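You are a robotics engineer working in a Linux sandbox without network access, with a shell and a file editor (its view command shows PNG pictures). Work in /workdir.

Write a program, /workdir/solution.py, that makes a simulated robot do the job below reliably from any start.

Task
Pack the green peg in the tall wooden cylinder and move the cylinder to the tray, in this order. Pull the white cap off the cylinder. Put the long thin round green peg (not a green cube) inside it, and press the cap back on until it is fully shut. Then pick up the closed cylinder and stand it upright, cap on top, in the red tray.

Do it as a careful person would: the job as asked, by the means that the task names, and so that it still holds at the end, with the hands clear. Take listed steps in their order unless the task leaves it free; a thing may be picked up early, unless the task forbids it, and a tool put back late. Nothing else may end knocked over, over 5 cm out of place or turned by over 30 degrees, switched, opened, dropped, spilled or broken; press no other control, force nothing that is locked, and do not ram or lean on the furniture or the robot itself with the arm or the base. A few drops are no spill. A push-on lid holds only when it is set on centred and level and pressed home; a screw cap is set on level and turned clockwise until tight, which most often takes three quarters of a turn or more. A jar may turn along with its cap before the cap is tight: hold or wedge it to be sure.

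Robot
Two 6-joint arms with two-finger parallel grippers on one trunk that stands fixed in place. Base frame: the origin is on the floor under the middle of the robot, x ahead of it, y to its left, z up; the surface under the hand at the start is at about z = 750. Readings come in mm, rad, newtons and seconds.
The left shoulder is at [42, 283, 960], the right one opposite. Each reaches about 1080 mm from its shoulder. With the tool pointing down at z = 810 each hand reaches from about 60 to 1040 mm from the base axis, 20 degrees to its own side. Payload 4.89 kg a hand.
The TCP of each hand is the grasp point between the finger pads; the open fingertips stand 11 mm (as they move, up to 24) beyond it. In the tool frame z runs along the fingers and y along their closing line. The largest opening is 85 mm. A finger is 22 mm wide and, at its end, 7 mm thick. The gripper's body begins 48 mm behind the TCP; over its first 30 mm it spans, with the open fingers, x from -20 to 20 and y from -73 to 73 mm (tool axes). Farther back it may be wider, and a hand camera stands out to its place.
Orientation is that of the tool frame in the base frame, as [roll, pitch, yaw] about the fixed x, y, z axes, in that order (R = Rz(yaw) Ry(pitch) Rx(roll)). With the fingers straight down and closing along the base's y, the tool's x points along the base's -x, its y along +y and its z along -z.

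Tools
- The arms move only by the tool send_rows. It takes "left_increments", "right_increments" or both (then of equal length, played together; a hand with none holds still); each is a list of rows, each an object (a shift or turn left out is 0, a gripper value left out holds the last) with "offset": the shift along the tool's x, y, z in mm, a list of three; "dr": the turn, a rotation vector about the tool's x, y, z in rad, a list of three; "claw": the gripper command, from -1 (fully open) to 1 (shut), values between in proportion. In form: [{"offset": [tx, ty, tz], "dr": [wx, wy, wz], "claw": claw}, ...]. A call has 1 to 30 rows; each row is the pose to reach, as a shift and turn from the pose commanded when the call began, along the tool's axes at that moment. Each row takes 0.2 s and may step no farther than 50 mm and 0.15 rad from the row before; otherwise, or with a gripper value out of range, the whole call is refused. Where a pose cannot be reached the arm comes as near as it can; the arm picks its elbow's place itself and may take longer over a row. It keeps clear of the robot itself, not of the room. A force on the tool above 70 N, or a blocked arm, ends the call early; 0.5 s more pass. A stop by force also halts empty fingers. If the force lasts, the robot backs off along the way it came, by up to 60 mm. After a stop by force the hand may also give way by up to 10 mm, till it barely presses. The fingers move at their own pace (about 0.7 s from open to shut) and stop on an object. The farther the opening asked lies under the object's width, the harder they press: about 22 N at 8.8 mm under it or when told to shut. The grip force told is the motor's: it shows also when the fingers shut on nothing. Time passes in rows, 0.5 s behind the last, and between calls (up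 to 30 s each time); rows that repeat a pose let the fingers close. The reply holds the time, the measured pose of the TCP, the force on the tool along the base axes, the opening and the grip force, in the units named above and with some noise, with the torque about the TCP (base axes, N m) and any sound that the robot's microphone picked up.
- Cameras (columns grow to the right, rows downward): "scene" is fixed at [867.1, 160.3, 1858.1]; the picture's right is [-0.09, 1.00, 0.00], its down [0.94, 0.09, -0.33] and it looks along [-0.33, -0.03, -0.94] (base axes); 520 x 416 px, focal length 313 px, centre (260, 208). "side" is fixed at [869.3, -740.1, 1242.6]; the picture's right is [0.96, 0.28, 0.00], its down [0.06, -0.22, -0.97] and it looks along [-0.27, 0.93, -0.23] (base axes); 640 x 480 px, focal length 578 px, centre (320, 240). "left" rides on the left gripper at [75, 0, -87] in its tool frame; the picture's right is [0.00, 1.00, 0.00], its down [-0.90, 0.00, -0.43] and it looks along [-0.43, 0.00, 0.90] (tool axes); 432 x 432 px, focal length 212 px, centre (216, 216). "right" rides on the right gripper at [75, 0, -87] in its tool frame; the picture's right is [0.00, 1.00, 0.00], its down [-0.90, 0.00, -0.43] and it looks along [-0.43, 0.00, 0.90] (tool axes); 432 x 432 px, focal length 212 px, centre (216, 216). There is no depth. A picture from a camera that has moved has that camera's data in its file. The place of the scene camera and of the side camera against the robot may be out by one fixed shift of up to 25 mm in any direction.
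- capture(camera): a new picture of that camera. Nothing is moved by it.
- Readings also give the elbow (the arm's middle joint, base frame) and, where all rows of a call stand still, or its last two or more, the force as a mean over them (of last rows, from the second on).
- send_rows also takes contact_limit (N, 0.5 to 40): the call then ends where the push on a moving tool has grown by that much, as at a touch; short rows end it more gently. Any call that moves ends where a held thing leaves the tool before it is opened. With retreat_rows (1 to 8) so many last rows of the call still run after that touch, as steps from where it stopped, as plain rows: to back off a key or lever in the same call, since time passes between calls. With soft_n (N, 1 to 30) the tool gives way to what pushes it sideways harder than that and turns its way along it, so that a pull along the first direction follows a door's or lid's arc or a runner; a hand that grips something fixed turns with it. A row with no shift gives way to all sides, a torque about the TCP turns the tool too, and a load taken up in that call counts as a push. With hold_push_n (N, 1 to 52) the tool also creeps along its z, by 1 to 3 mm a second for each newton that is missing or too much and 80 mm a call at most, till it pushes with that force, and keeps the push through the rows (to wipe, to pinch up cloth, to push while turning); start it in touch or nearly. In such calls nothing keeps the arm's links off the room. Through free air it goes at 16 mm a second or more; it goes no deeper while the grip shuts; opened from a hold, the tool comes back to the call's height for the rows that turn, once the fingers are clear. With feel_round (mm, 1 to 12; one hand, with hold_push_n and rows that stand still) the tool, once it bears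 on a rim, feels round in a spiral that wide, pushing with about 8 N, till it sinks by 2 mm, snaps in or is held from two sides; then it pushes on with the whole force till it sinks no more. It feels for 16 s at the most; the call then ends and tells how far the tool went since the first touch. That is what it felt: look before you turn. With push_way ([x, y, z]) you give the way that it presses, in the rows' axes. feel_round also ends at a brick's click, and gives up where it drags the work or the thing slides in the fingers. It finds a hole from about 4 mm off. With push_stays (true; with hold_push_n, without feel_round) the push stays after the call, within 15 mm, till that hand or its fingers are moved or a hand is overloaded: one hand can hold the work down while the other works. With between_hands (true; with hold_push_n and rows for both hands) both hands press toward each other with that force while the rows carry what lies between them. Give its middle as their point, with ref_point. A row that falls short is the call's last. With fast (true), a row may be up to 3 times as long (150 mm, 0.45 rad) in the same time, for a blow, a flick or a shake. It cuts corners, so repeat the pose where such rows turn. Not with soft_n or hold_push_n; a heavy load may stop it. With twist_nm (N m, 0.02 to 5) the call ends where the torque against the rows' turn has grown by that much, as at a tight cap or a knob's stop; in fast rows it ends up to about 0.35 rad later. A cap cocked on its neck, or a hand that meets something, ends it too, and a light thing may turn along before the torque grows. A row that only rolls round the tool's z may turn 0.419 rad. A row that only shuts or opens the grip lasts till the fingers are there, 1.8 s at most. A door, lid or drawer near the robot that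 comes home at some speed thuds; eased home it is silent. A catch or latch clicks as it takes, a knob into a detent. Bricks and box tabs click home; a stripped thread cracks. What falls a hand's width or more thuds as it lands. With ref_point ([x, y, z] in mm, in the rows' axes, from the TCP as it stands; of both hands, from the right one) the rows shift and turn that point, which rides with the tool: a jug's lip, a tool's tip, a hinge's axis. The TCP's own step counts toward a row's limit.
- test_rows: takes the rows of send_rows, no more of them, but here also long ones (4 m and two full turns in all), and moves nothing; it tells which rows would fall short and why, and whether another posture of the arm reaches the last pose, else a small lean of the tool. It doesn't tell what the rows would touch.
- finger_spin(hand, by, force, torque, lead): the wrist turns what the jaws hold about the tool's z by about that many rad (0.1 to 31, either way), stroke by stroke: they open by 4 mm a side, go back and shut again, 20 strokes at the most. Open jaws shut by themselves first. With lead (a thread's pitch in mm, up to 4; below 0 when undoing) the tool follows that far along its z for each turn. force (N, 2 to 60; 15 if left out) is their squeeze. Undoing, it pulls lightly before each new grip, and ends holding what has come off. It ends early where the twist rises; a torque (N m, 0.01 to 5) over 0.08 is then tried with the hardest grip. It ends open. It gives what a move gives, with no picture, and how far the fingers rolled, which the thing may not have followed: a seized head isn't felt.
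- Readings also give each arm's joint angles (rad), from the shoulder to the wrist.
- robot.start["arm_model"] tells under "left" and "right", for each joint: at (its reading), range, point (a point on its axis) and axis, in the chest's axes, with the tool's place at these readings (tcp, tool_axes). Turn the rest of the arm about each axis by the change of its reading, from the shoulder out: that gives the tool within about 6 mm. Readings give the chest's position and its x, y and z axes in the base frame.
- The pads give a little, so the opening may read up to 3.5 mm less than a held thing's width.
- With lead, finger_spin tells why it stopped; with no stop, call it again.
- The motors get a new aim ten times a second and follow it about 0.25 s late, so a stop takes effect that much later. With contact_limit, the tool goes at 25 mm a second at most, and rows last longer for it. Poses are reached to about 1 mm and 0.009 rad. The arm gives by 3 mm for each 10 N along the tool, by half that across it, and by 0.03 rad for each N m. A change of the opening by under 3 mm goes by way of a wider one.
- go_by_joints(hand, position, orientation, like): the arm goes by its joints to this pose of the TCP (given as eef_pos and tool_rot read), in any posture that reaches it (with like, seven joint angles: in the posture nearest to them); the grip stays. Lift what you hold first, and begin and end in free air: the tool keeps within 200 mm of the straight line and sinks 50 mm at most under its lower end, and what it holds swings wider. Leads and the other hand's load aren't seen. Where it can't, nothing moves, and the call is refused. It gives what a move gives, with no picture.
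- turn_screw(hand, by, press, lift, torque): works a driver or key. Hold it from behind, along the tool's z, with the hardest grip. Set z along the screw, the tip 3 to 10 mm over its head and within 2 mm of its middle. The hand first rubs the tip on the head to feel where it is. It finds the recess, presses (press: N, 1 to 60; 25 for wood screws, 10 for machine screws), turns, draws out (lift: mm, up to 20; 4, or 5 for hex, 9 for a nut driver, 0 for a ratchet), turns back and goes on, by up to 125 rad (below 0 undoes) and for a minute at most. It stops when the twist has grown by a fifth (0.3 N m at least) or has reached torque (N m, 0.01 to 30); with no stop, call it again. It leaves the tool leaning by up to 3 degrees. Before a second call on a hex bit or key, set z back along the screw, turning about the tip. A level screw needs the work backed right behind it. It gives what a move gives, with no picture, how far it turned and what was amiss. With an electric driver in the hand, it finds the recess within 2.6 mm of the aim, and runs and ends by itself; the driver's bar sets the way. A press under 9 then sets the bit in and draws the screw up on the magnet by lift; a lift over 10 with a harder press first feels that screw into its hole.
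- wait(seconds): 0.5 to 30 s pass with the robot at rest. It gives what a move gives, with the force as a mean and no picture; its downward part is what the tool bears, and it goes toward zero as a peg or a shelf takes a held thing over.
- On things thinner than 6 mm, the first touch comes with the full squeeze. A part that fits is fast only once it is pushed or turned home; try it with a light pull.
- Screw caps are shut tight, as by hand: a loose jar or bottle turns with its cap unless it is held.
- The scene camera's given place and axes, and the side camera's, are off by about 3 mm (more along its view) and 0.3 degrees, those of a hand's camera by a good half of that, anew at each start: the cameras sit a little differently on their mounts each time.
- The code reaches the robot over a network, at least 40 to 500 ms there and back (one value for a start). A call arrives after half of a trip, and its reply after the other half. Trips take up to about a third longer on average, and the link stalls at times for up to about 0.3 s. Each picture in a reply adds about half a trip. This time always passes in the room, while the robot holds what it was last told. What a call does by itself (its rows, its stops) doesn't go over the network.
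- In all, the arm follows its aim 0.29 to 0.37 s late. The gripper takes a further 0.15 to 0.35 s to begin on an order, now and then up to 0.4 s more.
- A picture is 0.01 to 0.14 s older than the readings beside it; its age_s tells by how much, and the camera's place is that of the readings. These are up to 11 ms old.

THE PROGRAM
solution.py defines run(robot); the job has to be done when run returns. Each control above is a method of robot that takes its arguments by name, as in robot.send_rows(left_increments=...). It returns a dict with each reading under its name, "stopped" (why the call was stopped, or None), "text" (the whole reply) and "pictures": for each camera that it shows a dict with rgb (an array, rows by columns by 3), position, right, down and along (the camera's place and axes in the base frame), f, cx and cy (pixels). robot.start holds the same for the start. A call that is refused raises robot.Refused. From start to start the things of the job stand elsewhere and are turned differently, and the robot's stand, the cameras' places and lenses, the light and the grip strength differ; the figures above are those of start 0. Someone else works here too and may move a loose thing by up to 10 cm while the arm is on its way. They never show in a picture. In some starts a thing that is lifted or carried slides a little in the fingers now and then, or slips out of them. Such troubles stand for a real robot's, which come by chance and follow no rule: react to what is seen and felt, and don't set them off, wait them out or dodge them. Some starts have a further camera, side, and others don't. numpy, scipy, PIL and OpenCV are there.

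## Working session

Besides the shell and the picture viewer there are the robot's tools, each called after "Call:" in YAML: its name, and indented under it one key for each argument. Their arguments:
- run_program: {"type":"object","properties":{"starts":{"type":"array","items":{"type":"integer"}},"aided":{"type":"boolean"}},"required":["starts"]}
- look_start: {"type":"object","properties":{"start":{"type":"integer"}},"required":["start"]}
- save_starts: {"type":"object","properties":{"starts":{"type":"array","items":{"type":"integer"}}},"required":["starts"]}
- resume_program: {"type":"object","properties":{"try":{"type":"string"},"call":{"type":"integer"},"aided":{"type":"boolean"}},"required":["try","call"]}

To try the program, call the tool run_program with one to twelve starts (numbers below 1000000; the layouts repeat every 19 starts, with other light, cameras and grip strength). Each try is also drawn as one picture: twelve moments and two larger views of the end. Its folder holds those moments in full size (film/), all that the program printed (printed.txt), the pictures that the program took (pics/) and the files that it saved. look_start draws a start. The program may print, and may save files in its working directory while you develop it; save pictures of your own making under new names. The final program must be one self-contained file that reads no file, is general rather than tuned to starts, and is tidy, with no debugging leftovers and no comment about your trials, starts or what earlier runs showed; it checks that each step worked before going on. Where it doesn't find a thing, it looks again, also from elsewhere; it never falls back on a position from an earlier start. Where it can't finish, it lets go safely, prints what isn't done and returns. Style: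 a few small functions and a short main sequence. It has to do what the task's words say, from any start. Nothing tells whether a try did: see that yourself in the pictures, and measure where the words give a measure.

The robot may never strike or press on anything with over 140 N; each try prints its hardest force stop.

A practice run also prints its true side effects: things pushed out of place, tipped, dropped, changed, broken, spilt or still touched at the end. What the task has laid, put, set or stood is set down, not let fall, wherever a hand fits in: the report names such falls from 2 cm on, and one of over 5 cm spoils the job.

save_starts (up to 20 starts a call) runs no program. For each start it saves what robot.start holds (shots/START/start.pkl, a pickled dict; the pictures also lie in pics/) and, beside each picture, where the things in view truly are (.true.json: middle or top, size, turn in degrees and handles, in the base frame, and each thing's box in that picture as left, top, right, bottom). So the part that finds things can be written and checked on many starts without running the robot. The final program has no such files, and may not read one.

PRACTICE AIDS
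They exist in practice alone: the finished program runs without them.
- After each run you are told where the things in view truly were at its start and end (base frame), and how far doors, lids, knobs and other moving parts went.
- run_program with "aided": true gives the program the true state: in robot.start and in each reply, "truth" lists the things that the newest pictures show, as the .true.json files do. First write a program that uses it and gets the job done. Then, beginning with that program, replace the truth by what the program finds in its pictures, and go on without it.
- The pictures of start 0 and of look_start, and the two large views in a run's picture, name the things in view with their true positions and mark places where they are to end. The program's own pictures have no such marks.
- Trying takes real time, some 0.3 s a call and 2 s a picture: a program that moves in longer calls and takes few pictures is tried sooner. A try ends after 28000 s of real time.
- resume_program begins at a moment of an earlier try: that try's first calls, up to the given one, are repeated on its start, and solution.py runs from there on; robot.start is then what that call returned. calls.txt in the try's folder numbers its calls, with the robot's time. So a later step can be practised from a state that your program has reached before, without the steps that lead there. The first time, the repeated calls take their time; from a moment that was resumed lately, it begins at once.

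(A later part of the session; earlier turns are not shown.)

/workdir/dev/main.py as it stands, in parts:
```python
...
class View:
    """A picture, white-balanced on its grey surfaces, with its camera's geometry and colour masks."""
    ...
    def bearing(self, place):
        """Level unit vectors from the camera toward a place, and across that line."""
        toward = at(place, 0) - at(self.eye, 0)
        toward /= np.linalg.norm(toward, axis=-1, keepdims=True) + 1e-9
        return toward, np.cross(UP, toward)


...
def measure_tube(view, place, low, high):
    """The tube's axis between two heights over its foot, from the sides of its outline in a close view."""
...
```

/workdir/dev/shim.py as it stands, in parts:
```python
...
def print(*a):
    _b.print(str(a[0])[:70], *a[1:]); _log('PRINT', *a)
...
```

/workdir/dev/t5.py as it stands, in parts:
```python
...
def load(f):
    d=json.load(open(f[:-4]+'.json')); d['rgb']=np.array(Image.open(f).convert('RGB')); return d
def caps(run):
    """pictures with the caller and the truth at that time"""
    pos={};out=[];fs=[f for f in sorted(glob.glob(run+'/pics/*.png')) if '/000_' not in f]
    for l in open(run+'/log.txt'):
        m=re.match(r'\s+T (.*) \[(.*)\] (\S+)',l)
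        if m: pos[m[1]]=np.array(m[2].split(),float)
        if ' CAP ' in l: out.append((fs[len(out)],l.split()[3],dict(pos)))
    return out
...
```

View /workdir/my/m1.png

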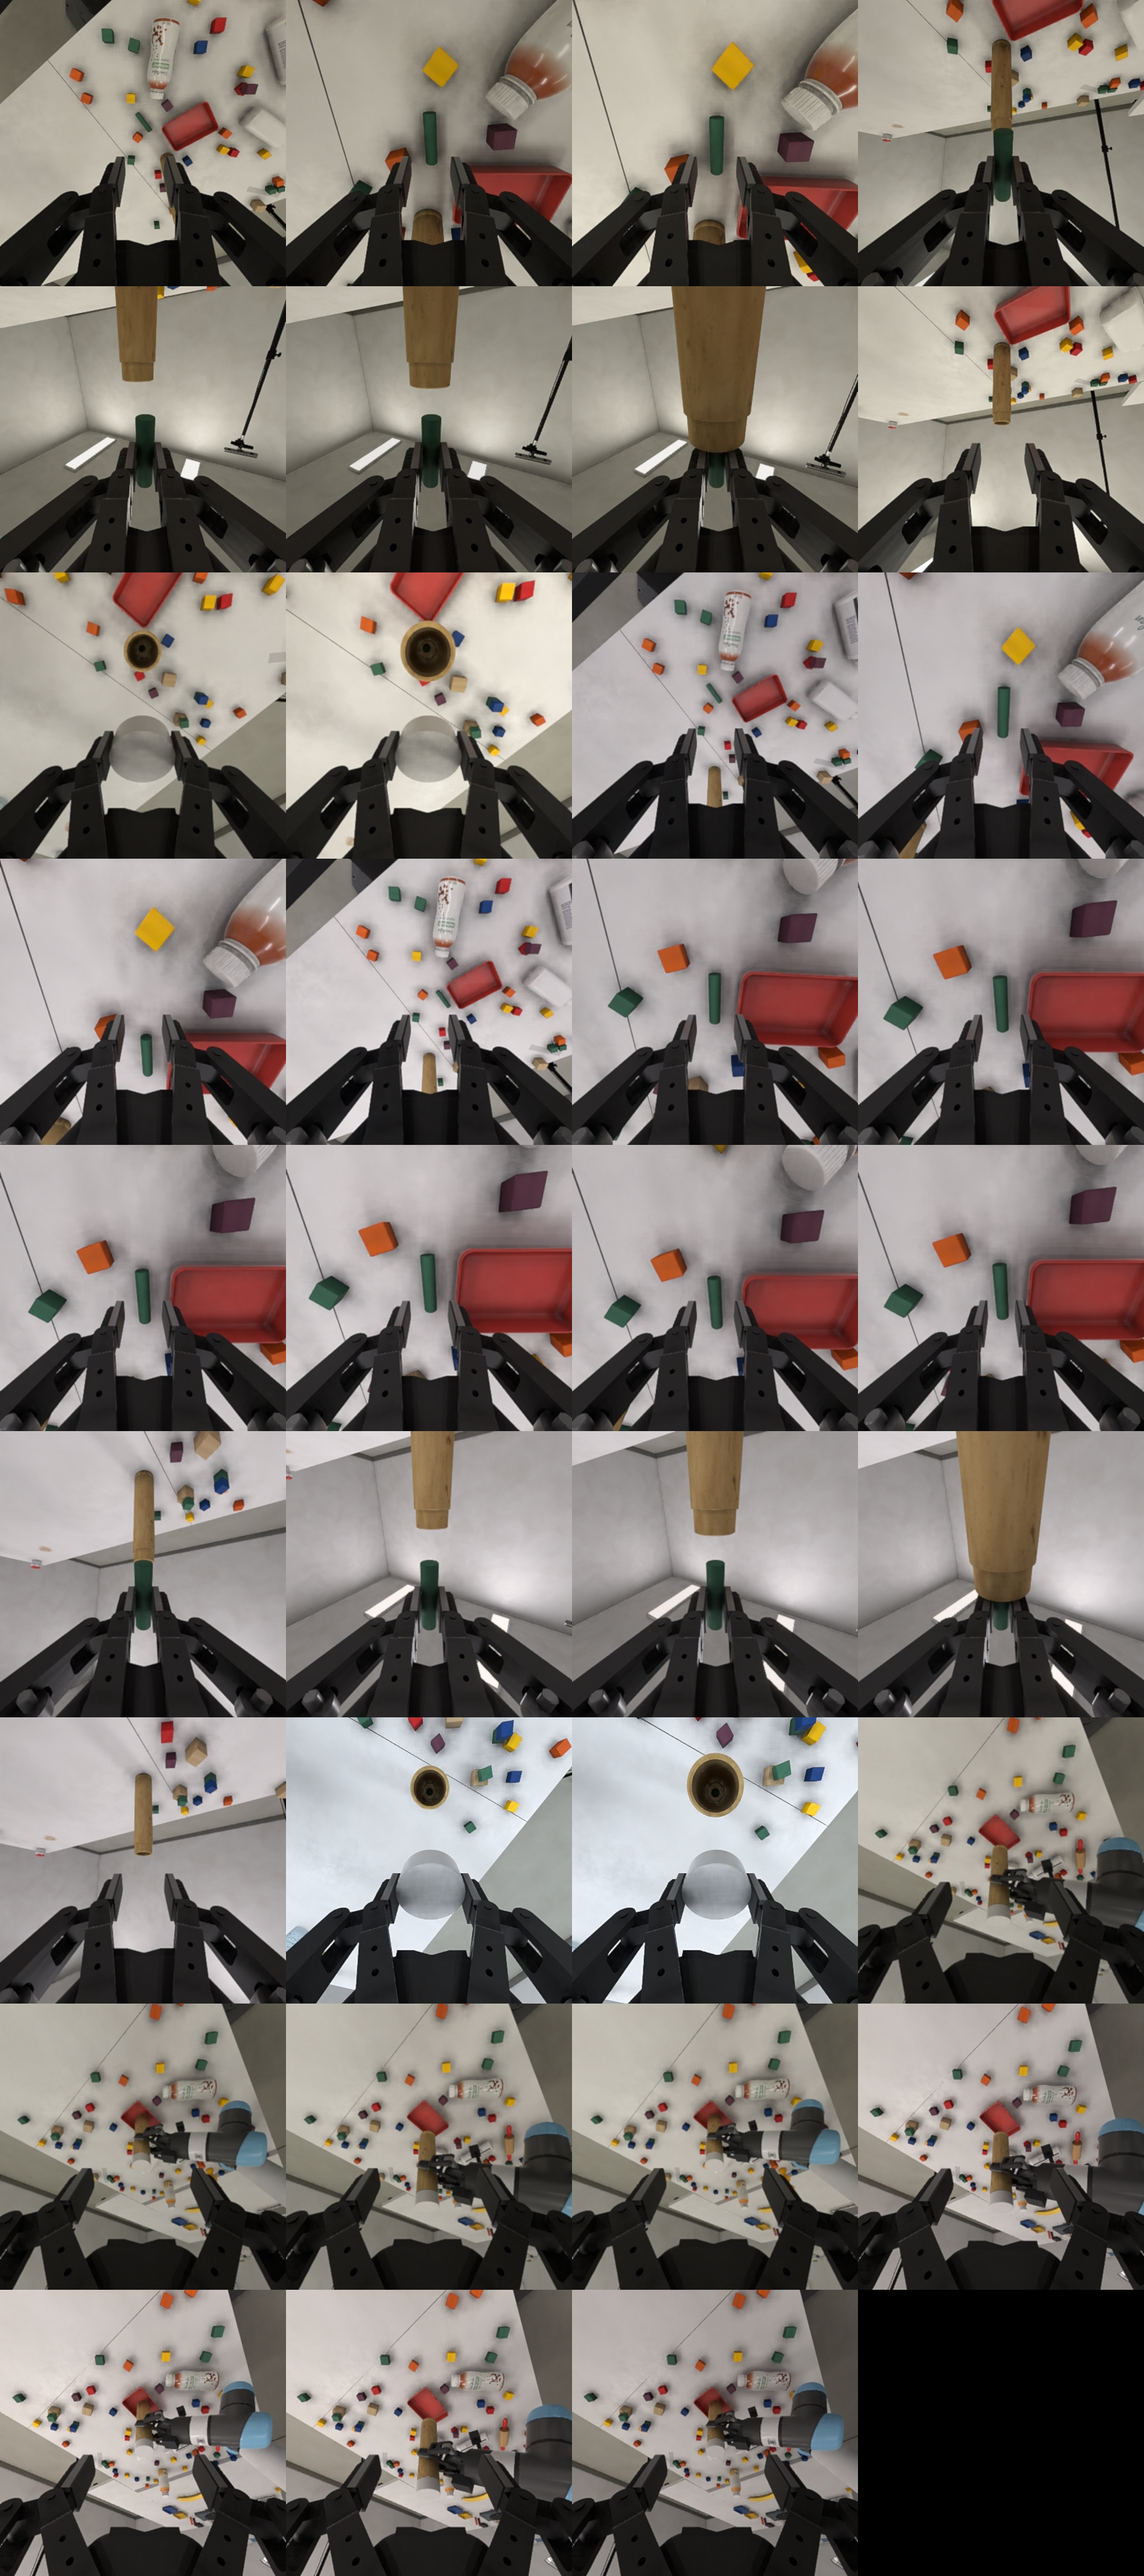

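```bash
cd /workdir/dev; sed -n '/PRINT Setback: the peg/,/sight_tube/p' ../runs/010_start36/log.txt | grep -v "CAP\|white" | cut -c1-135 | sed 's/put_peg_in.//;s/_peek.//' | tail -36; cat > t7.py <<'E'
from t5 import *
for run in sorted(glob.glob('../runs/01[0]*')+glob.glob('../runs/009*')):
    o=[];C=caps(run)
    for k,(f,w,T) in enumerate(C):
        if 'grip_tube/check' in w and (k+1==len(C) or 'grip_tube/check' not in C[k+1][1]):
            v=View(load(f));c=T['wooden cylinder'][:2];t,a=v.bearing(c);z=148
            lo,hi=[measure_tube(v,c,z+p,z+q) for p,q in((-108,-83),(-53,-28))]
            o.append('%.2f(%.1f)'%(np.degrees((hi-lo)@t[:2]/55),(hi-c)@t[:2]))
    print(run[-2:],*o)
E
python3 t7.py
```

```text
PRINT Setback: the peg has moved.
 66   97.0 r recover/park_right/travel/move 3 [ 520.  -419.9 1089.7] F [ 0.1  0.1 -0.1] w 52.9 38.6
 67   98.2 l pick_peg/set_opening 2 [523.2 -28.6 815.6] F [0.  0.2 0.1] w 36.5 0.0
 68  100.7 l pick_peg/look_at/travel/rise/move 9 [ 523.   -28.8 1089.4] F [-0.2  0.2  0.6] w 36.5 0.1
 69  102.8 l pick_peg/look_at/travel/move 7 [ 481.    -2.4 1090.4] F [-0.2  0.5  0. ] w 36.5 0.1
        = find_peg (array([602. , -22.8]), np.float64(0.05549850445065074))
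 71  105.3 l pick_peg/travel/move 7 [ 602.6  -22.1 1090. ] F [0.6 0.2 0. ] w 36.5 0.0
 72  107.8 l pick_peg/travel/move 9 [602.5 -22.4 835.9] F [ 0.3 -0.3 -0.6] w 36.5 0.1
        = find_peg (array([605., -23.]), np.float64(3.141592653589793))
 74  109.4 l pick_peg/set_opening 2 [602.5 -22.4 836.1] F [ 0.   0.1 -0.2] w 36.5 0.0
 75  110.7 l pick_peg/move 3 [604.7 -23.6 816.1] F [ 0.1 -0.3 -0.4] w 36.5 0.2
        = find_peg (array([605. , -23.4]), np.float64(0.049958397013986154))
 77  113.1 l pick_peg/lower 9 [604.7 -23.3 794.8] F [ 0.1 -0.6  1.4] w 36.5 0.4 stopped in row 6 (left hand): the forc
 78  114.4 l pick_peg/move 3 [605.2 -22.4 815.8] F [-0.2  0.1  0.1] w 36.5 0.2
 79  115.5 l pick_peg/set_opening 2 [605.2 -22.5 815.8] F [-0.2 -0.   0.1] w 36.5 0.1
 80  116.7 l pick_peg/move 3 [596.2 -23.6 815.5] F [-0.  -0.1 -0.1] w 36.5 0.0
        = find_peg (array([604.9, -23.7]), np.float64(0.049958397013986154))
 82  119.1 l pick_peg/lower 9 [596.  -24.3 794.9] F [-0.7 -0.3  0.5] w 36.5 0.1 stopped in row 6 (left hand): the forc
 83  120.3 l pick_peg/move 3 [595.5 -24.  815.5] F [0.1 0.2 0.4] w 36.5 0.1
 84  121.4 l pick_peg/set_opening 2 [595.5 -24.1 815.4] F [ 0.3  0.1 -0. ] w 36.5 0.0
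 85  122.7 l pick_peg/move 3 [614.1 -23.1 816.1] F [ 0.3 -0.2 -0.1] w 36.5 0.1
        = find_peg (array([605., -23.]), np.float64(3.141592653589793))
 87  125.2 l pick_peg/lower 9 [614.5 -23.6 794.8] F [ 0.3 -0.1  1.9] w 36.5 0.0 stopped in row 6 (left hand): the forc
 88  126.4 l pick_peg/move 3 [614.2 -23.3 815.8] F [-0.4 -0.2  0.1] w 36.5 0.0
 89  127.5 l pick_peg/set_opening 2 [614.3 -23.3 815.7] F [ 0.2  0.2 -0.1] w 36.5 0.0
 90  128.9 l pick_peg/move 3 [586.  -23.2 816. ] F [-0.5  0.1 -0.2] w 36.5 0.0
 91  130.2 l pick_peg/move 3 [587.9 -23.  815.8] F [ 0.  -0.1 -0.4] w 36.5 0.0
        = find_peg (array([604. , -23.3]), np.float64(0.06885649187600026))
 93  132.5 l pick_peg/lower 9 [587.8 -22.8 795.2] F [-0.4 -0.6  1.1] w 36.5 0.0 stopped in row 6 (left hand): the forc
 94  133.8 l pick_peg/move 3 [587.9 -23.  816.4] F [-0.4  0.2  0. ] w 36.5 0.0
 95  135.1 l pick_peg/set_opening 2 [588.  -22.9 816.3] F [-0.1 -0.1 -0.1] w 26.4 0.0
 96  136.4 l pick_peg/move 3 [603.7 -22.9 815.3] F [-0.   0.4 -0.5] w 26.4 0.1
        = find_peg (array([605. , -23.4]), np.float64(0.05258305878155693))
 98  139.5 l pick_peg/lower 9 [603.8 -23.1 775.9] F [0.1 0.  0.1] w 26.4 0.1
 99  141.0 l pick_peg/set_opening 2 [603.8 -23.1 776.1] F [ 0.1 -0.3  0.1] w 15.5 38.9
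100  143.7 l sight_tube/look_at/travel/rise/move 10 [ 604.   -22.1 1091.1] F [-0.2  0.1  0.2] w 15.5 38.7
23 -0.23(3.3) -0.71(2.9) -0.56(2.7) -0.47(3.4)
24 -0.44(0.8) -0.53(0.7) -0.21(-0.2) -0.54(0.7) -0.51(0.4)
25 -0.48(-1.4) -0.04(-1.1) -0.24(-1.3) -0.40(-1.9)
26 -0.12(-0.5) -0.92(-0.9) -0.27(-0.2) -0.67(-1.1)
27 0.26(-0.2) 0.24(0.2) -0.34(-0.2) -0.22(-0.6)
28 0.26(-0.8) -0.05(-0.5) 0.46(-0.6) 0.21(-0.8)
29 0.18(-0.3) 0.43(-0.4) 0.21(-0.7) -0.17(-0.9)
30 6.57(0.7) -0.19(0.7) -0.04(-0.2) 0.09(-0.6)
31 -0.31(4.3) -0.06(3.7) -0.29(4.2) -0.25(3.6)
32 0.24(-4.0) -0.68(-4.5) -0.62(-4.4) 0.13(-4.8) -0.37(-4.3)
33 -0.24(-3.3) -0.02(-3.3) 0.08(-2.9) -0.00(-2.4)
34 -0.45(2.0) -0.88(3.6) -0.89(2.9) -0.05(2.8) -0.60(1.5)
35 0.18(-2.9) 1.07(-2.6) 0.96(-3.6) 1.67(-3.1) 1.32(-3.3) 0.90(-3.1)
36 -0.27(3.4) -0.39(3.0) -0.06(3.4) 0.07(3.6)
37 0.14(-0.5) -0.24(-0.3) -0.06(-0.4) -0.23(-0.4) -0.04(-0.2) 0.63(-0.5)
```

```bash
cd /workdir/dev; cat -n main.py | sed -n 1,330p
```

```text
     1	"""Pack the green peg in the wooden tube, press the cap on, and stand the tube in the red tray.
     2	
     3	The left hand handles the tube and the peg, the right hand the cap. Lengths are in mm, in the base frame.
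     4	"""
     5	import cv2
     6	import numpy as np
     7	from scipy.spatial.transform import Rotation
     8	
     9	TABLE = 750.0
    10	TUBE_RADIUS = 25.7
    11	SHOULDER, MOUTH, CAP_TOP = 213.0, 236.0, 240.0      # heights over the tube's foot
    12	CAP_WIDTH = 53.0
    13	PEG_LENGTH, PEG_WIDTH = 70.0, 16.0
    14	TRAY_SIZE, TRAY_HEIGHT = (152.0, 102.0), 26.0
    15	
    16	GRIP_Z = TABLE + 148.0      # of the side grip on the tube
    17	GRIP_LEAN = 1.13            # of the side grip, from straight down
    18	GRIP_SHORT = 3.0            # the TCP stays this far before the tube's axis
    19	PEG_BEYOND = 18.0           # a peg taken from the table lies this far beyond the TCP
    20	CARRY_Z = GRIP_Z + 120.0    # the carried tube clears the things on the table, even if it slides
    21	TRAVEL_Z = TABLE + 340.0    # the fingers pass over the standing tube
    22	CAP_REACH = 800.0           # from an arm's base, for work on the cap from above
    23	SIDE_REACH = (550.0, 1000.0)    # from an arm's base, for the side grip
    24	PEG_ROOM = 110.0            # between peg and tube, for a hand that picks the peg up
    25	OPEN = 85.0
    26	TRIES = 5
    27	
    28	UP = np.array([0.0, 0.0, 1.0])
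    29	CELL = 2.0
    30	PLAN = np.stack(np.meshgrid(np.arange(250, 1200, CELL), np.arange(-600, 600, CELL), indexing="ij"), -1)
    31	LOOKOUTS = [(440, 200), (440, -100), (640, 150), (620, -100), (300, 50), (500, 420)]
    32	
    33	
    34	class Setback(Exception):
    35	    """A step did not work out."""
    36	
    37	
    38	def require(condition, trouble):
    39	    if not condition:
    40	        raise Setback(trouble)
    41	
    42	
    43	def way(heading):
    44	    return np.array([np.cos(heading), np.sin(heading), 0.0])
    45	
    46	
    47	def at(place, z):
    48	    """The point (or points) over a place, at height z."""
    49	    place = np.asarray(place, float)[..., :2]
    50	    return np.concatenate([place, np.full(place.shape[:-1] + (1,), float(z))], -1)
    51	
    52	
    53	def apart(a, b):
    54	    """Horizontal distance."""
    55	    return np.linalg.norm(np.asarray(a)[..., :2] - np.asarray(b)[..., :2], axis=-1)
    56	
    57	
    58	def aligned(heading, other):
    59	    """Of the two headings of a line, the one nearer to another heading."""
    60	    return heading - np.pi * np.round((heading - other) / np.pi)
    61	
    62	
    63	def within(offsets, heading, size, margin=0.0):
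    64	    """Which offsets lie in a rectangle of this size and heading."""
    65	    along, across = offsets @ way(heading)[:2], offsets @ way(heading + np.pi / 2)[:2]
    66	    return (abs(along) <= size[0] / 2 + margin) & (abs(across) <= size[1] / 2 + margin)
    67	
    68	
    69	# ---------------------------------------------------------------- seeing
    70	
    71	class View:
    72	    """A picture, white-balanced on its grey surfaces, with its camera's geometry and colour masks."""
    73	
    74	    def __init__(self, picture):
    75	        self.eye = np.array(picture["position"], float)
    76	        self.axes = np.array([picture["right"], picture["down"], picture["along"]], float)
    77	        self.focal, self.centre = picture["f"], np.array([picture["cx"], picture["cy"]]) - 0.5
    78	        rgb = cv2.GaussianBlur(np.asarray(picture["rgb"], np.float32), (0, 0), 0.6)
    79	        grey = rgb[(np.ptp(rgb, axis=2) < 0.25 * rgb.max(2)) & (rgb.max(2) > 40)]
    80	        rgb /= np.median(grey[grey.sum(1) >= np.median(grey.sum(1))], axis=0)
    81	        r, g, b = cv2.split(rgb)
    82	        light, chroma = (r + g + b) / 3, np.ptp(rgb, axis=2)
    83	        self.warmth = g - b
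    84	        self.wood = (r > 0.14) & (g > 0.64 * r) & (g < 0.9 * r) & (b > 0.27 * r) & (b < 0.66 * r)
    85	        self.green = (g > 0.08) & (g > 1.25 * r) & (g > 1.07 * b)
    86	        self.red = (r > 0.2) & (g < 0.64 * r) & (b > 0.68 * g) & (b < 1.15 * g)
    87	        self.robot = (light < 0.4) & (chroma < 0.06)
    88	        edge = np.hypot(*np.gradient(cv2.GaussianBlur(light, (0, 0), 0.8)))
    89	        self.grey = (light > 0.35) & (chroma < 0.15 * light)
    90	        self.bare = (light > 0.62) & (chroma < 0.1) & (edge < 0.025)
    91	
    92	    def sample(self, image, points):
    93	        """Values of an image where these points show; zero outside the picture."""
    94	        local = (points - self.eye) @ self.axes.T
    95	        pixels = self.centre + self.focal * local[..., :2] / np.maximum(local[..., 2:], 1e-3)
    96	        pixels = np.clip(pixels, -9, 9999).astype(np.float32)
    97	        return cv2.remap(image.astype(np.float32), pixels, None, cv2.INTER_LINEAR)
    98	
    99	    def bearing(self, place):
   100	        """Level unit vectors from the camera toward a place, and across that line."""
   101	        toward = at(place, 0) - at(self.eye, 0)
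   102	        toward /= np.linalg.norm(toward, axis=-1, keepdims=True) + 1e-9
   103	        return toward, np.cross(UP, toward)
   104	
   105	
   106	def tube_fit(view, places):
   107	    """How well a view shows an upright wooden tube at each of a grid of places (1 at best)."""
   108	    toward, across = view.bearing(places)
   109	    evidence = np.where(view.wood, 1.0, np.where(view.robot, 0.0, -1.0))
   110	    axis = [at(places, TABLE + z) for z in np.linspace(10, SHOULDER - 28, 8)]
   111	    inside = [view.sample(evidence, p + s * across) for p in axis for s in (-15, 0, 15)]
   112	    beside = [view.sample(view.wood, p + s * across) for p in axis for s in (-34, 34)]
   113	    toe = view.sample(evidence, at(places, TABLE + 4) - 20 * toward)
   114	    before = view.sample(view.wood, at(places, TABLE) - 36 * toward)
   115	    return 0.9 * np.mean(inside, 0) + 0.1 * toe - 0.7 * np.mean(beside, 0) - 0.15 * before
   116	
   117	
   118	def find_tube(*views):
   119	    """The rough place of the standing tube, or None."""
   120	    places = PLAN[::3, ::3]
   121	    fit = np.mean([tube_fit(view, places) for view in views], 0)
   122	    return places.reshape(-1, 2)[fit.argmax()] if fit.max() > 0.65 else None
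   123	
   124	
   125	def measure_tube(view, place, low, high):
   126	    """The tube's axis between two heights over its foot, from the sides of its outline in a close view."""
   127	    sideways = np.arange(-45, 45.1, 0.25)
   128	    for _ in range(2):
   129	        toward, across = view.bearing(place)
   130	        sheet = at(place, TABLE) + np.linspace(low, high, 25)[:, None, None] * UP + sideways[:, None] * across
   131	        seen = view.sample(view.wood, sheet)[:, len(sideways) // 2] > 0.5
   132	        require(seen.sum() >= 5, "the tube is not where it was")
   133	        slope = np.gradient(np.median(view.sample(view.warmth, sheet)[seen], axis=0))
   134	        sides = []
   135	        for sign in (-1, 1):
   136	            rise = np.where(sign * sideways > 8, -sign * slope, 0)
   137	            peak = np.maximum(rise - 0.5 * rise.max(), 0) * (abs(sideways - sideways[rise.argmax()]) < 4)
   138	            require(peak.any(), "the tube's outline is unclear")
   139	            sides.append(np.arctan2(np.average(sideways, weights=peak), apart(place, view.eye)))
   140	        middle, distance = np.mean(sides), TUBE_RADIUS / np.sin((sides[1] - sides[0]) / 2)
   141	        place = (view.eye + distance * (np.cos(middle) * toward + np.sin(middle) * across))[:2]
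   142	    return place
   143	
   144	
   145	def cap_is_on(view, place):
   146	    """Whether the wood ends at the tube's shoulder, so that the cap covers the neck."""
   147	    toward, across = view.bearing(place)
   148	    heights = np.arange(SHOULDER - 25, MOUTH + 15)
   149	    strip = at(place, TABLE) - 24 * toward + heights[:, None, None] * UP + np.linspace(-6, 6, 5)[:, None] * across
   150	    return heights[0] + view.sample(view.wood, strip).mean(1).sum() < (SHOULDER + MOUTH) / 2
   151	
   152	
   153	def find_flat(view, mask, z, size, least, where=True):
   154	    """Place and heading of a lone rectangular patch of a colour, lying at height z, or None."""
   155	    plan = view.sample(mask, at(PLAN, z))
   156	    reach = np.hypot(*size) // (2 * CELL) + 8
   157	    span = CELL * np.arange(-reach, reach + 1)
   158	    offsets = np.stack(np.meshgrid(span, span, indexing="ij"), -1)
   159	    best = (least, None, None)
   160	    for heading in np.arange(0, np.pi, np.pi / 24):
   161	        core = within(offsets, heading, size, -2)
   162	        ring = within(offsets, heading, size, 9) & ~within(offsets, heading, size, 3)
   163	        fit = where * cv2.filter2D(plan, -1, (core / core.sum() - 1.5 * ring / ring.sum()).astype(np.float32))
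   164	        if fit.max() > best[0]:
   165	            best = (fit.max(), PLAN.reshape(-1, 2)[fit.argmax()], heading)
   166	    if best[1] is None:
   167	        return None
   168	    patch = PLAN[(plan > 0.5) & within(PLAN - best[1], best[2], size, 8)]
   169	    middle, sides, turn = cv2.minAreaRect(patch.astype(np.float32))
   170	    return np.array(middle), np.radians(turn + 90 * (sides[0] < sides[1]))
   171	
   172	
   173	def find_peg(view):
   174	    """Only a steep view tells the peg from a green cube."""
   175	    steep = apart(PLAN, view.eye) < 0.95 * (view.eye[2] - TABLE)
   176	    return find_flat(view, view.green, TABLE + PEG_WIDTH / 2, (PEG_LENGTH, PEG_WIDTH), 0.68, steep)
   177	
   178	
   179	def find_tray(view):
   180	    found = find_flat(view, view.red, TABLE + TRAY_HEIGHT, TRAY_SIZE, 0.5)
   181	    return found and found[0]
   182	
   183	
   184	def peg_grips(view, place, heading):
   185	    """Grips on the peg as (shift along it, opening), those with most room for the fingers first."""
   186	    def cost(grip):
   187	        shift, opening = grip
   188	        along = shift + np.linspace(-14, 14, 15)[:, None, None]
   189	        across = np.outer([-1, 1], opening / 2 + np.linspace(0, 11, 6)).reshape(-1, 1)
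   190	        feet = at(place, TABLE) + along * way(heading) + across * way(heading + np.pi / 2)
   191	        return 300 * (1 - view.sample(view.grey, feet).mean()) + abs(shift) / 4 - opening / 2
   192	    return sorted([(shift, opening) for shift in range(-18, 28, 9) for opening in (36, 26)], key=cost)
   193	
   194	
   195	def clearance(view):
   196	    """For each cell of the plan, how far the table round it is seen to be bare."""
   197	    bare = view.sample(view.bare, at(PLAN, TABLE)) > 0.5
   198	    return CELL * cv2.distanceTransform(bare.astype(np.uint8), cv2.DIST_L2, 5)
   199	
   200	
   201	# ---------------------------------------------------------------- moving
   202	
   203	def tool_axes(heading, lean):
   204	    """The tool frame whose fingers lean from straight down toward a heading, and close across it."""
   205	    return Rotation.from_euler("yz", [-lean, heading]).as_matrix() @ np.diag([-1.0, 1.0, -1.0])
   206	
   207	
   208	class Arm:
   209	    """One arm with its gripper and its camera."""
   210	
   211	    def __init__(self, robot, side):
   212	        self.robot, self.side, self.heard = robot, side, ""
   213	        self.base = np.array(robot.start["arm_model"][side]["point"][0][:2])
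   214	        self.note(robot.start)
   215	
   216	    def note(self, reply):
   217	        self.position = np.array(reply[self.side + "_eef_pos"])
   218	        self.axes = Rotation.from_euler("xyz", reply[self.side + "_tool_rot"]).as_matrix()
   219	        self.width = reply[self.side + "_grip_width"]
   220	        self.squeezing = reply[self.side + "_gripper_force"] > 5
   221	
   222	    def holds(self, width):
   223	        return self.squeezing and abs(self.width - width) < 5
   224	
   225	    def heading(self, place):
   226	        """The heading in which the arm points by itself at a place; its tool is set off by 137 mm."""
   227	        x, y = place[:2] - self.base
   228	        return np.arctan2(y, x) + np.arcsin(137 / max(np.hypot(x, y), 200))
   229	
   230	    def send(self, rows, **options):
   231	        """Play rows. True if something stopped the hand."""
   232	        reply = self.robot.send_rows(**{self.side + "_increments": rows}, **options)
   233	        self.note(reply)
   234	        self.heard += reply["text"]
   235	        return bool(reply["stopped"])
   236	
   237	    def glide(self, position, axes, step, **options):
   238	        """Go straight toward a pose in rows of this length. True if something stopped the hand."""
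   239	        for _ in range(3):
   240	            shift = self.axes.T @ (position - self.position)
   241	            turn = Rotation.from_matrix(self.axes.T @ axes).as_rotvec()
   242	            count = int(np.ceil(max(np.linalg.norm(shift) / step, np.linalg.norm(turn) / 0.13, 1)))
   243	            shares = np.minimum(np.arange(1, min(count + 2, 30) + 1) / count, 1)
   244	            stopped = self.send([{"offset": list(s * shift), "dr": list(s * turn)} for s in shares], **options)
   245	            if stopped or shares[-1] == 1:
   246	                break
   247	        return stopped
   248	
   249	    def move(self, position, axes=None, step=40.0, tolerance=8.0):
   250	        """Go straight to a pose through free air, and correct what is left over the tolerance."""
   251	        axes = self.axes if axes is None else axes
   252	        for _ in range(3):
   253	            require(not self.glide(position, axes, step), f"the {self.side} hand was stopped on its way")
   254	            miss = np.linalg.norm(position - self.position)
   255	            if miss < tolerance:
   256	                return
   257	        require(miss < 8, f"the {self.side} hand cannot reach its goal")
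   258	
   259	    def rise(self):
   260	        """Draw back and up to a height above all things on the table."""
   261	        if self.position[2] < TRAVEL_Z - 10:
   262	            self.move(at(self.position - 80 * self.axes[:, 2], TRAVEL_Z), tolerance=60)
   263	
   264	    def travel(self, position, axes):
   265	        """Go to a pose over the things on the table."""
   266	        self.rise()
   267	        if position[2] < TRAVEL_Z:
   268	            self.move(at(position, TRAVEL_Z), axes, tolerance=60)
   269	        self.move(position, axes)
   270	
   271	    def lower(self, z, force):
   272	        """Go down gently to a height. True if the hand or its load touched something before that."""
   273	        return self.glide(at(self.position, z), self.axes, 6.0, contact_limit=force)
   274	
   275	    def set_opening(self, width):
   276	        self.send([{"claw": 1 - 2 * width / OPEN}] * 2)
   277	
   278	    def look(self):
   279	        return View(self.robot.capture(camera=self.side)["pictures"][self.side])
   280	
   281	    def look_from(self, place):
   282	        self.travel(at(place, TABLE + 470), tool_axes(0, 0.45))
   283	        return self.look()
   284	
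   285	    def look_at(self, place, back, z, lean):
   286	        heading = self.heading(place)
   287	        self.travel(at(place, z) - back * way(heading), tool_axes(heading, lean))
   288	        return self.look()
   289	
   290	
   291	# ---------------------------------------------------------------- the job
   292	
   293	class Job:
   294	    """The steps of the job, with the places where its things were last seen."""
   295	
   296	    def __init__(self, robot):
   297	        self.left, self.right = Arm(robot, "left"), Arm(robot, "right")
   298	        self.tube = self.peg = self.tray = None
   299	        self.room = np.zeros(PLAN.shape[:2])    # bare table round each cell of the plan
   300	        self.taken_from = None                  # where the gripped tube last stood
   301	        self.heading = None                     # of the left hand toward the tube
   302	        self.cap_seat = None                    # right TCP on the shut cap, from the tube's foot, in tool axes
   303	
   304	    # -- finding things
   305	
   306	    def park_right(self):
   307	        self.right.travel(at(self.right.base + (460, 0), TRAVEL_Z), tool_axes(0, 0))
   308	
   309	    def search(self, finder, name, *views):
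   310	        """What a finder sees in these views, or else from one lookout after the other."""
   311	        for view in views:
   312	            if (found := finder(view)) is not None:
   313	                return found
   314	        for place in LOOKOUTS:
   315	            if (found := finder(self.left.look_from(place))) is not None:
   316	                return found
   317	        raise Setback(f"the {name} is nowhere to be seen")
   318	
   319	    def survey(self):
   320	        views = [self.left.look_from((440, 200)), self.right.look_from((440, -200))]
   321	        self.park_right()
   322	        self.room = np.max([clearance(view) for view in views], 0)
   323	        self.tube = self.search(find_tube, "tube", *views)
   324	        self.peg = self.search(find_peg, "peg", *views)[0]
   325	        self.tray = self.search(find_tray, "tray", *views)
   326	
   327	    def bare_spot(self, suitable, near):
   328	        """A roomy one of the suitable cells of the plan, not far from a place."""
   329	        fits = suitable & (self.room > 40)
   330	        require(fits.any(), "there is no bare spot on the table")
```

```bash
cd /workdir/dev; cat -n main.py | sed -n 330,700p; cat mk.sh; cat shim.py
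```

```text
   330	        require(fits.any(), "there is no bare spot on the table")
   331	        return PLAN[fits][np.argmin((apart(PLAN, near) - 8 * np.minimum(self.room, 55))[fits])]
   332	
   333	    # -- handling the tube
   334	
   335	    def sight_tube(self):
   336	        """Bring the left hand before and above the tube, and see where that stands."""
   337	        for _ in range(TRIES):
   338	            view = self.left.look_at(self.tube, 200, TRAVEL_Z, 0.9)
   339	            before, self.tube = self.tube, self.search(find_tube, "tube", view)
   340	            if apart(before, self.tube) < 40:
   341	                self.heading = self.left.heading(self.tube)
   342	                return
   343	        raise Setback("the tube does not stay in its place")
   344	
   345	    def approach_tube(self, back, z, lean, **options):
   346	        """Put the left TCP this far before the tube's axis."""
   347	        self.left.move(at(self.tube, z) - back * way(self.heading), tool_axes(self.heading, lean), **options)
   348	
   349	    def check_tube(self, heights=(60, 135), leeway=12.0):
   350	        """Measure the tube's place from close by."""
   351	        view = self.left.look()
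   352	        before, self.tube = self.tube, measure_tube(view, self.tube, *heights)
   353	        require(apart(before, self.tube) < leeway, "the tube has moved")
   354	        return view
   355	
   356	    def face_tube(self):
   357	        """Bring the left hand level with the tube and look at it."""
   358	        self.sight_tube()
   359	        self.approach_tube(115, GRIP_Z + 10, GRIP_LEAN)
   360	        return self.check_tube((60, 190), leeway=35)
   361	
   362	    def grip_tube(self):
   363	        """Take the standing tube from the side, watching it as the hand draws near."""
   364	        left = self.left
   365	        self.face_tube()
   366	        left.set_opening(OPEN)
   367	        for back in (80, 52, 27, GRIP_SHORT):
   368	            self.approach_tube(back, GRIP_Z, GRIP_LEAN, step=15)
   369	            self.check_tube()
   370	        self.approach_tube(GRIP_SHORT, GRIP_Z, GRIP_LEAN, tolerance=1.0)
   371	        left.set_opening(0)
   372	        require(left.holds(2 * TUBE_RADIUS), "the left hand missed the tube")
   373	        self.check_tube()
   374	        ahead = way(self.heading)
   375	        self.tube = self.taken_from = (left.position + ((at(self.tube, 0) - left.position) @ ahead) * ahead)[:2]
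   376	
   377	    def carry_tube(self, place):
   378	        """Bring the gripped tube over a place."""
   379	        self.left.move(at(self.left.position, CARRY_Z), step=20)
   380	        self.tube, self.heading = place, self.left.heading(place)
   381	        self.approach_tube(GRIP_SHORT, CARRY_Z, GRIP_LEAN, step=25, tolerance=2.0)
   382	        require(self.left.holds(2 * TUBE_RADIUS), "the tube slipped out")
   383	
   384	    def set_tube_down(self):
   385	        require(self.left.lower(GRIP_Z - 50, 3), "the tube does not come to stand")
   386	
   387	    def release_tube(self):
   388	        """Let go of the standing tube, draw back and look at it."""
   389	        self.left.set_opening(OPEN)
   390	        self.left.move(self.left.position - 110 * way(self.heading), step=25)
   391	        return self.check_tube(leeway=25)
   392	
   393	    def handy(self, places, margin=0.0):
   394	        """Whether both hands can work on a tube at these places, and the left one at the peg."""
   395	        wrist = self.peg - 120 * way(self.left.heading(self.peg))[:2]
   396	        reach = apart(places, self.left.base)
   397	        return np.min([CAP_REACH - apart(places, self.right.base), reach - SIDE_REACH[0], SIDE_REACH[1] - reach,
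   398	                       apart(places, self.peg) - PEG_ROOM, apart(places, wrist) - PEG_ROOM - 40], 0) > margin
   399	
   400	    def make_tube_handy(self):
   401	        """If need be, move the tube to a bare spot that suits both hands."""
   402	        if not self.handy(self.tube):
   403	            spot = self.bare_spot(self.handy(PLAN, 15), self.tube)
   404	            self.grip_tube()
   405	            self.carry_tube(spot)
   406	            self.set_tube_down()
   407	            self.release_tube()
   408	
   409	    def hold_tube_for_cap(self):
   410	        """Hold the tube where it stands and bring the right hand over it."""
   411	        self.make_tube_handy()
   412	        self.grip_tube()
   413	        require(apart(self.tube, self.right.base) < CAP_REACH + 15, "the cap is out of reach")
   414	        self.right.travel(at(self.tube, TRAVEL_Z), tool_axes(self.heading, 0))
   415	
   416	    def leave_tube(self):
   417	        """Take both hands off the tube and look at it."""
   418	        self.park_right()
   419	        self.set_tube_down()
   420	        return self.release_tube()
   421	
   422	    # -- the cap
   423	
   424	    def pull_cap(self):
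   425	        right = self.right
   426	        if right.holds(CAP_WIDTH):
   427	            view = self.face_tube()
   428	        else:
   429	            self.hold_tube_for_cap()
   430	            right.move(at(self.tube, TABLE + CAP_TOP - 3), tool_axes(self.heading, 0), step=20, tolerance=0.8)
   431	            right.set_opening(0)
   432	            require(right.holds(CAP_WIDTH), "the right hand missed the cap")
   433	            self.cap_seat = right.axes.T @ (right.position - at(self.tube, TABLE))
   434	            right.heard = ""
   435	            right.move(right.position + 55 * UP, step=4)
   436	            if "pop" not in right.heard:
   437	                right.lower(TABLE + CAP_TOP - 5, 10)
   438	                right.set_opening(OPEN)
   439	                raise Setback("the cap did not come off")
   440	            view = self.leave_tube()
   441	        require(not cap_is_on(view, self.tube), "the cap is still on")
   442	
   443	    def press_cap_on(self):
   444	        right = self.right
   445	        if right.holds(CAP_WIDTH):
   446	            self.hold_tube_for_cap()
   447	            axes = tool_axes(self.heading, 0)
   448	            seat = at(self.tube, TABLE) + axes @ self.cap_seat
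   449	            right.move(seat + 50 * UP, axes, step=20, tolerance=0.6)
   450	            right.heard = ""
   451	            if right.lower(seat[2] + 12, 2):
   452	                right.send([{}] * 2, hold_push_n=20, feel_round=6)
   453	            right.send([{}] * 16, hold_push_n=22)
   454	            require("snap" in right.heard, "the cap did not snap shut")
   455	            right.set_opening(OPEN)
   456	            view = self.leave_tube()
   457	        else:
   458	            view = self.face_tube()
   459	        require(cap_is_on(view, self.tube), "the cap is not on the tube")
   460	
   461	    # -- the peg
   462	
   463	    def check_peg(self, heading):
   464	        """Measure the peg's place and heading from close above."""
   465	        view = self.left.look()
   466	        found = find_peg(view)
   467	        require(found is not None and apart(found[0], self.peg) < 12, "the peg has moved")
   468	        self.peg = found[0]
   469	        return view, aligned(found[1], heading)
   470	
   471	    def pick_peg(self):
   472	        """Take the lying peg from above, at a part of it where both fingers get down to the table."""
   473	        left, grip_z = self.left, TABLE + PEG_WIDTH / 2 + PEG_BEYOND
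   474	        left.set_opening(36)
   475	        self.peg, heading = self.search(find_peg, "peg", left.look_at(self.peg, 50, TRAVEL_Z, 0))
   476	        require(apart(self.peg, left.base) < CAP_REACH + 100, "the peg is out of reach")
   477	        self.make_tube_handy()
   478	        heading = aligned(heading, left.heading(self.peg))
   479	        left.travel(at(self.peg, grip_z + 60), tool_axes(heading, 0))
   480	        view, heading = self.check_peg(heading)
   481	        for shift, opening in peg_grips(view, self.peg, heading)[:6]:
   482	            left.set_opening(opening)
   483	            left.move(at(self.peg, grip_z + 40) + shift * way(heading), tool_axes(heading, 0), tolerance=1.0)
   484	            self.check_peg(heading)
   485	            left.lower(grip_z, 4)
   486	            if left.position[2] < grip_z + 3:
   487	                break
   488	            left.move(at(left.position, grip_z + 40))
   489	        left.set_opening(0)
   490	        require(left.holds(PEG_WIDTH), "the left hand missed the peg")
   491	
   492	    def put_peg_in(self):
   493	        left, mouth = self.left, TABLE + MOUTH
   494	        if not left.holds(PEG_WIDTH):
   495	            self.pick_peg()
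   496	        self.sight_tube()
   497	        for back, leeway in ((135, 35), (85, 12)):
   498	            self.approach_tube(back, mouth + 50, np.pi / 2)
   499	            self.check_tube((170, 210), leeway)
   500	        self.approach_tube(85, mouth + 90, np.pi / 2)
   501	        self.approach_tube(PEG_BEYOND, mouth + 90, np.pi / 2, step=20, tolerance=1.5)
   502	        require(not left.lower(mouth + 16, 2), "the peg does not go into the tube")
   503	        self.check_tube((170, 210), leeway=8)
   504	        require(left.holds(PEG_WIDTH), "the peg slipped out")
   505	        left.heard = ""
   506	        left.set_opening(40)
   507	        if "thud" not in left.heard:
   508	            require(find_peg(left.look_at(self.tube, 150, TRAVEL_Z, 0.3)) is None, "the peg is not in the tube")
   509	
   510	    # -- the tray
   511	
   512	    def off_tray(self):
   513	        """How far the tube is from the tray's middle, as the right hand sees that now."""
   514	        found = find_tray(self.right.look_at(self.tray, 200, TABLE + 430, 0.3))
   515	        require(found is not None, "the tray is not where it was")
   516	        self.tray = found
   517	        return apart(self.tube, self.tray)
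   518	
   519	    def stand_in_tray(self):
   520	        self.tray = self.search(find_tray, "tray", self.left.look_at(self.tray, 50, TRAVEL_Z, 0))
   521	        self.grip_tube()
   522	        for _ in range(TRIES):
   523	            self.carry_tube(self.tray)
   524	            if self.off_tray() < 8:
   525	                self.set_tube_down()
   526	                if self.off_tray() < 14:
   527	                    break
   528	        require(apart(self.tube, self.tray) < 14, "the tube cannot be brought into the tray")
   529	        require(cap_is_on(self.release_tube(), self.tube), "the cap is not on the tube")
   530	        require(self.off_tray() < 30, "the tube is not in the tray")
   531	        self.left.rise()
   532	        self.park_right()
   533	
   534	    # -- when things go wrong
   535	
   536	    def recover(self):
   537	        """Get the right hand out of the way, and stand a gripped tube back where it was."""
   538	        if not self.right.holds(CAP_WIDTH):
   539	            self.right.set_opening(OPEN)
   540	        self.park_right()
   541	        if self.left.holds(2 * TUBE_RADIUS):
   542	            if apart(self.left.position, self.taken_from) > 15:
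   543	                self.carry_tube(self.taken_from)
   544	            self.set_tube_down()
   545	            self.release_tube()
   546	
   547	    def let_go(self, arm):
   548	        """Lay a held peg or cap down on a bare spot, and take the hand away."""
   549	        if arm.holds(PEG_WIDTH) or arm is self.right and arm.holds(CAP_WIDTH):
   550	            suitable = (abs(apart(PLAN, arm.base) - 600) < 200) & (apart(PLAN, self.tube) > 200)
   551	            spot = self.bare_spot(suitable, arm.position)
   552	            arm.travel(at(spot, TABLE + 90), tool_axes(arm.heading(spot), 0))
   553	            arm.lower(TABLE, 3)
   554	        arm.set_opening(min(arm.width + 30, OPEN))
   555	        arm.rise()
   556	
   557	
   558	def works(robot, action, *arguments):
   559	    """Carry out an action. False, with a word on why, if it did not work."""
   560	    try:
   561	        action(*arguments)
   562	        return True
   563	    except (Setback, robot.Refused) as trouble:
   564	        print(f"Setback: {trouble}.")
   565	        return False
   566	
   567	
   568	def run(robot):
   569	    job = Job(robot)
   570	    steps = [("find the things", job.survey), ("pull the cap off", job.pull_cap),
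   571	             ("put the peg in", job.put_peg_in), ("press the cap on", job.press_cap_on),
   572	             ("stand the tube in the tray", job.stand_in_tray)]
   573	    for done, (_, step) in enumerate(steps):
   574	        for _ in range(TRIES):
   575	            if works(robot, step):
   576	                break
   577	            works(robot, job.recover)
   578	        else:
   579	            for arm in (job.left, job.right):
   580	                works(robot, job.let_go, arm)
   581	            print("Not done:", "; ".join(name for name, _ in steps[done:]) + ".")
   582	            return
   583	    print("Done: the closed tube stands in the tray with the peg inside.")
#!/bin/sh
cd /workdir/dev
if [ "$1" = dev ]; then cat main.py shim.py $2 > ../solution.py; else cp main.py ../solution.py; fi
python3 -m py_compile ../solution.py && rm -rf ../__pycache__


# ---- development logging
import re as _re, sys as _sys, traceback as _tb, builtins as _b
np.set_printoptions(precision=1, suppress=True, linewidth=200)
_LOG = open('log.txt', 'w')
def _log(*a): _b.print(*a, file=_LOG, flush=True)
def print(*a):
    _b.print(str(a[0])[:70], *a[1:]); _log('PRINT', *a)
class _Shim:
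    def __init__(s, robot):
        s.r = robot; s.start = robot.start; s.known = {}; s.n = 0; s.truth(robot.start)
    def where(s):
        return '/'.join(f.name for f in _tb.extract_stack() if f.filename == __file__ or 'solution' in f.filename if f.name not in ('run', '_run', 'works', 'send', 'send_rows', 'where', 'glide', 'capture', '<module>'))
    def truth(s, r):
        for t in r.get('truth', []):
            p = np.array(t.get('centre', t.get('top'))); n = t['name']; key = (p, t.get('tilt'))
            if n in ('wooden cylinder', 'thin peg', 'white cylinder cap', 'tray red'):
                if n not in s.known or np.abs(s.known[n][0] - p).max() > 1.5 or s.known[n][1] != key[1]:
                    _log('        T', n, p, t.get('tilt'), t['yaw']); s.known[n] = key
    def send_rows(s, **k):
        r = s.r.send_rows(**k); s.n += 1
        h = 'left' if 'left_increments' in k else 'right'
        extra = [l[:150] for l in r['text'].split('\n') if not _re.match('left|right|chest|time', l)]
        _log('%3d %6.1f' % (s.n, r['time']), h[0], s.where(), len(k[h + '_increments']), np.array(r[h + '_eef_pos']), 'F', np.array(r.get(h + '_mean force', r[h + '_contact_force'])), 'w', r[h + '_grip_width'], r[h + '_gripper_force'], *extra)
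        s.truth(r); return r
    def capture(s, **k):
        r = s.r.capture(**k); s.n += 1
        _log('%3d       ' % s.n, 'CAP', k['camera'], s.where()); s.truth(r)
        return r
    def __getattr__(s, n): return getattr(s.r, n)
def _wrap(name):
    f = globals()[name]
    def g(*a, **k):
        out = f(*a, **k); _log('        =', name, out); return out
    globals()[name] = g
for _n in [n for n in list(globals()) if n.startswith(('find_', 'measure_', 'cap_is')) and n != 'find_flat']: _wrap(_n)
_run = run
def run(robot):
    try: _run(_Shim(robot))
    except Exception:
        _log(_tb.format_exc()); _b.print(_tb.format_exc()[-400:])
```

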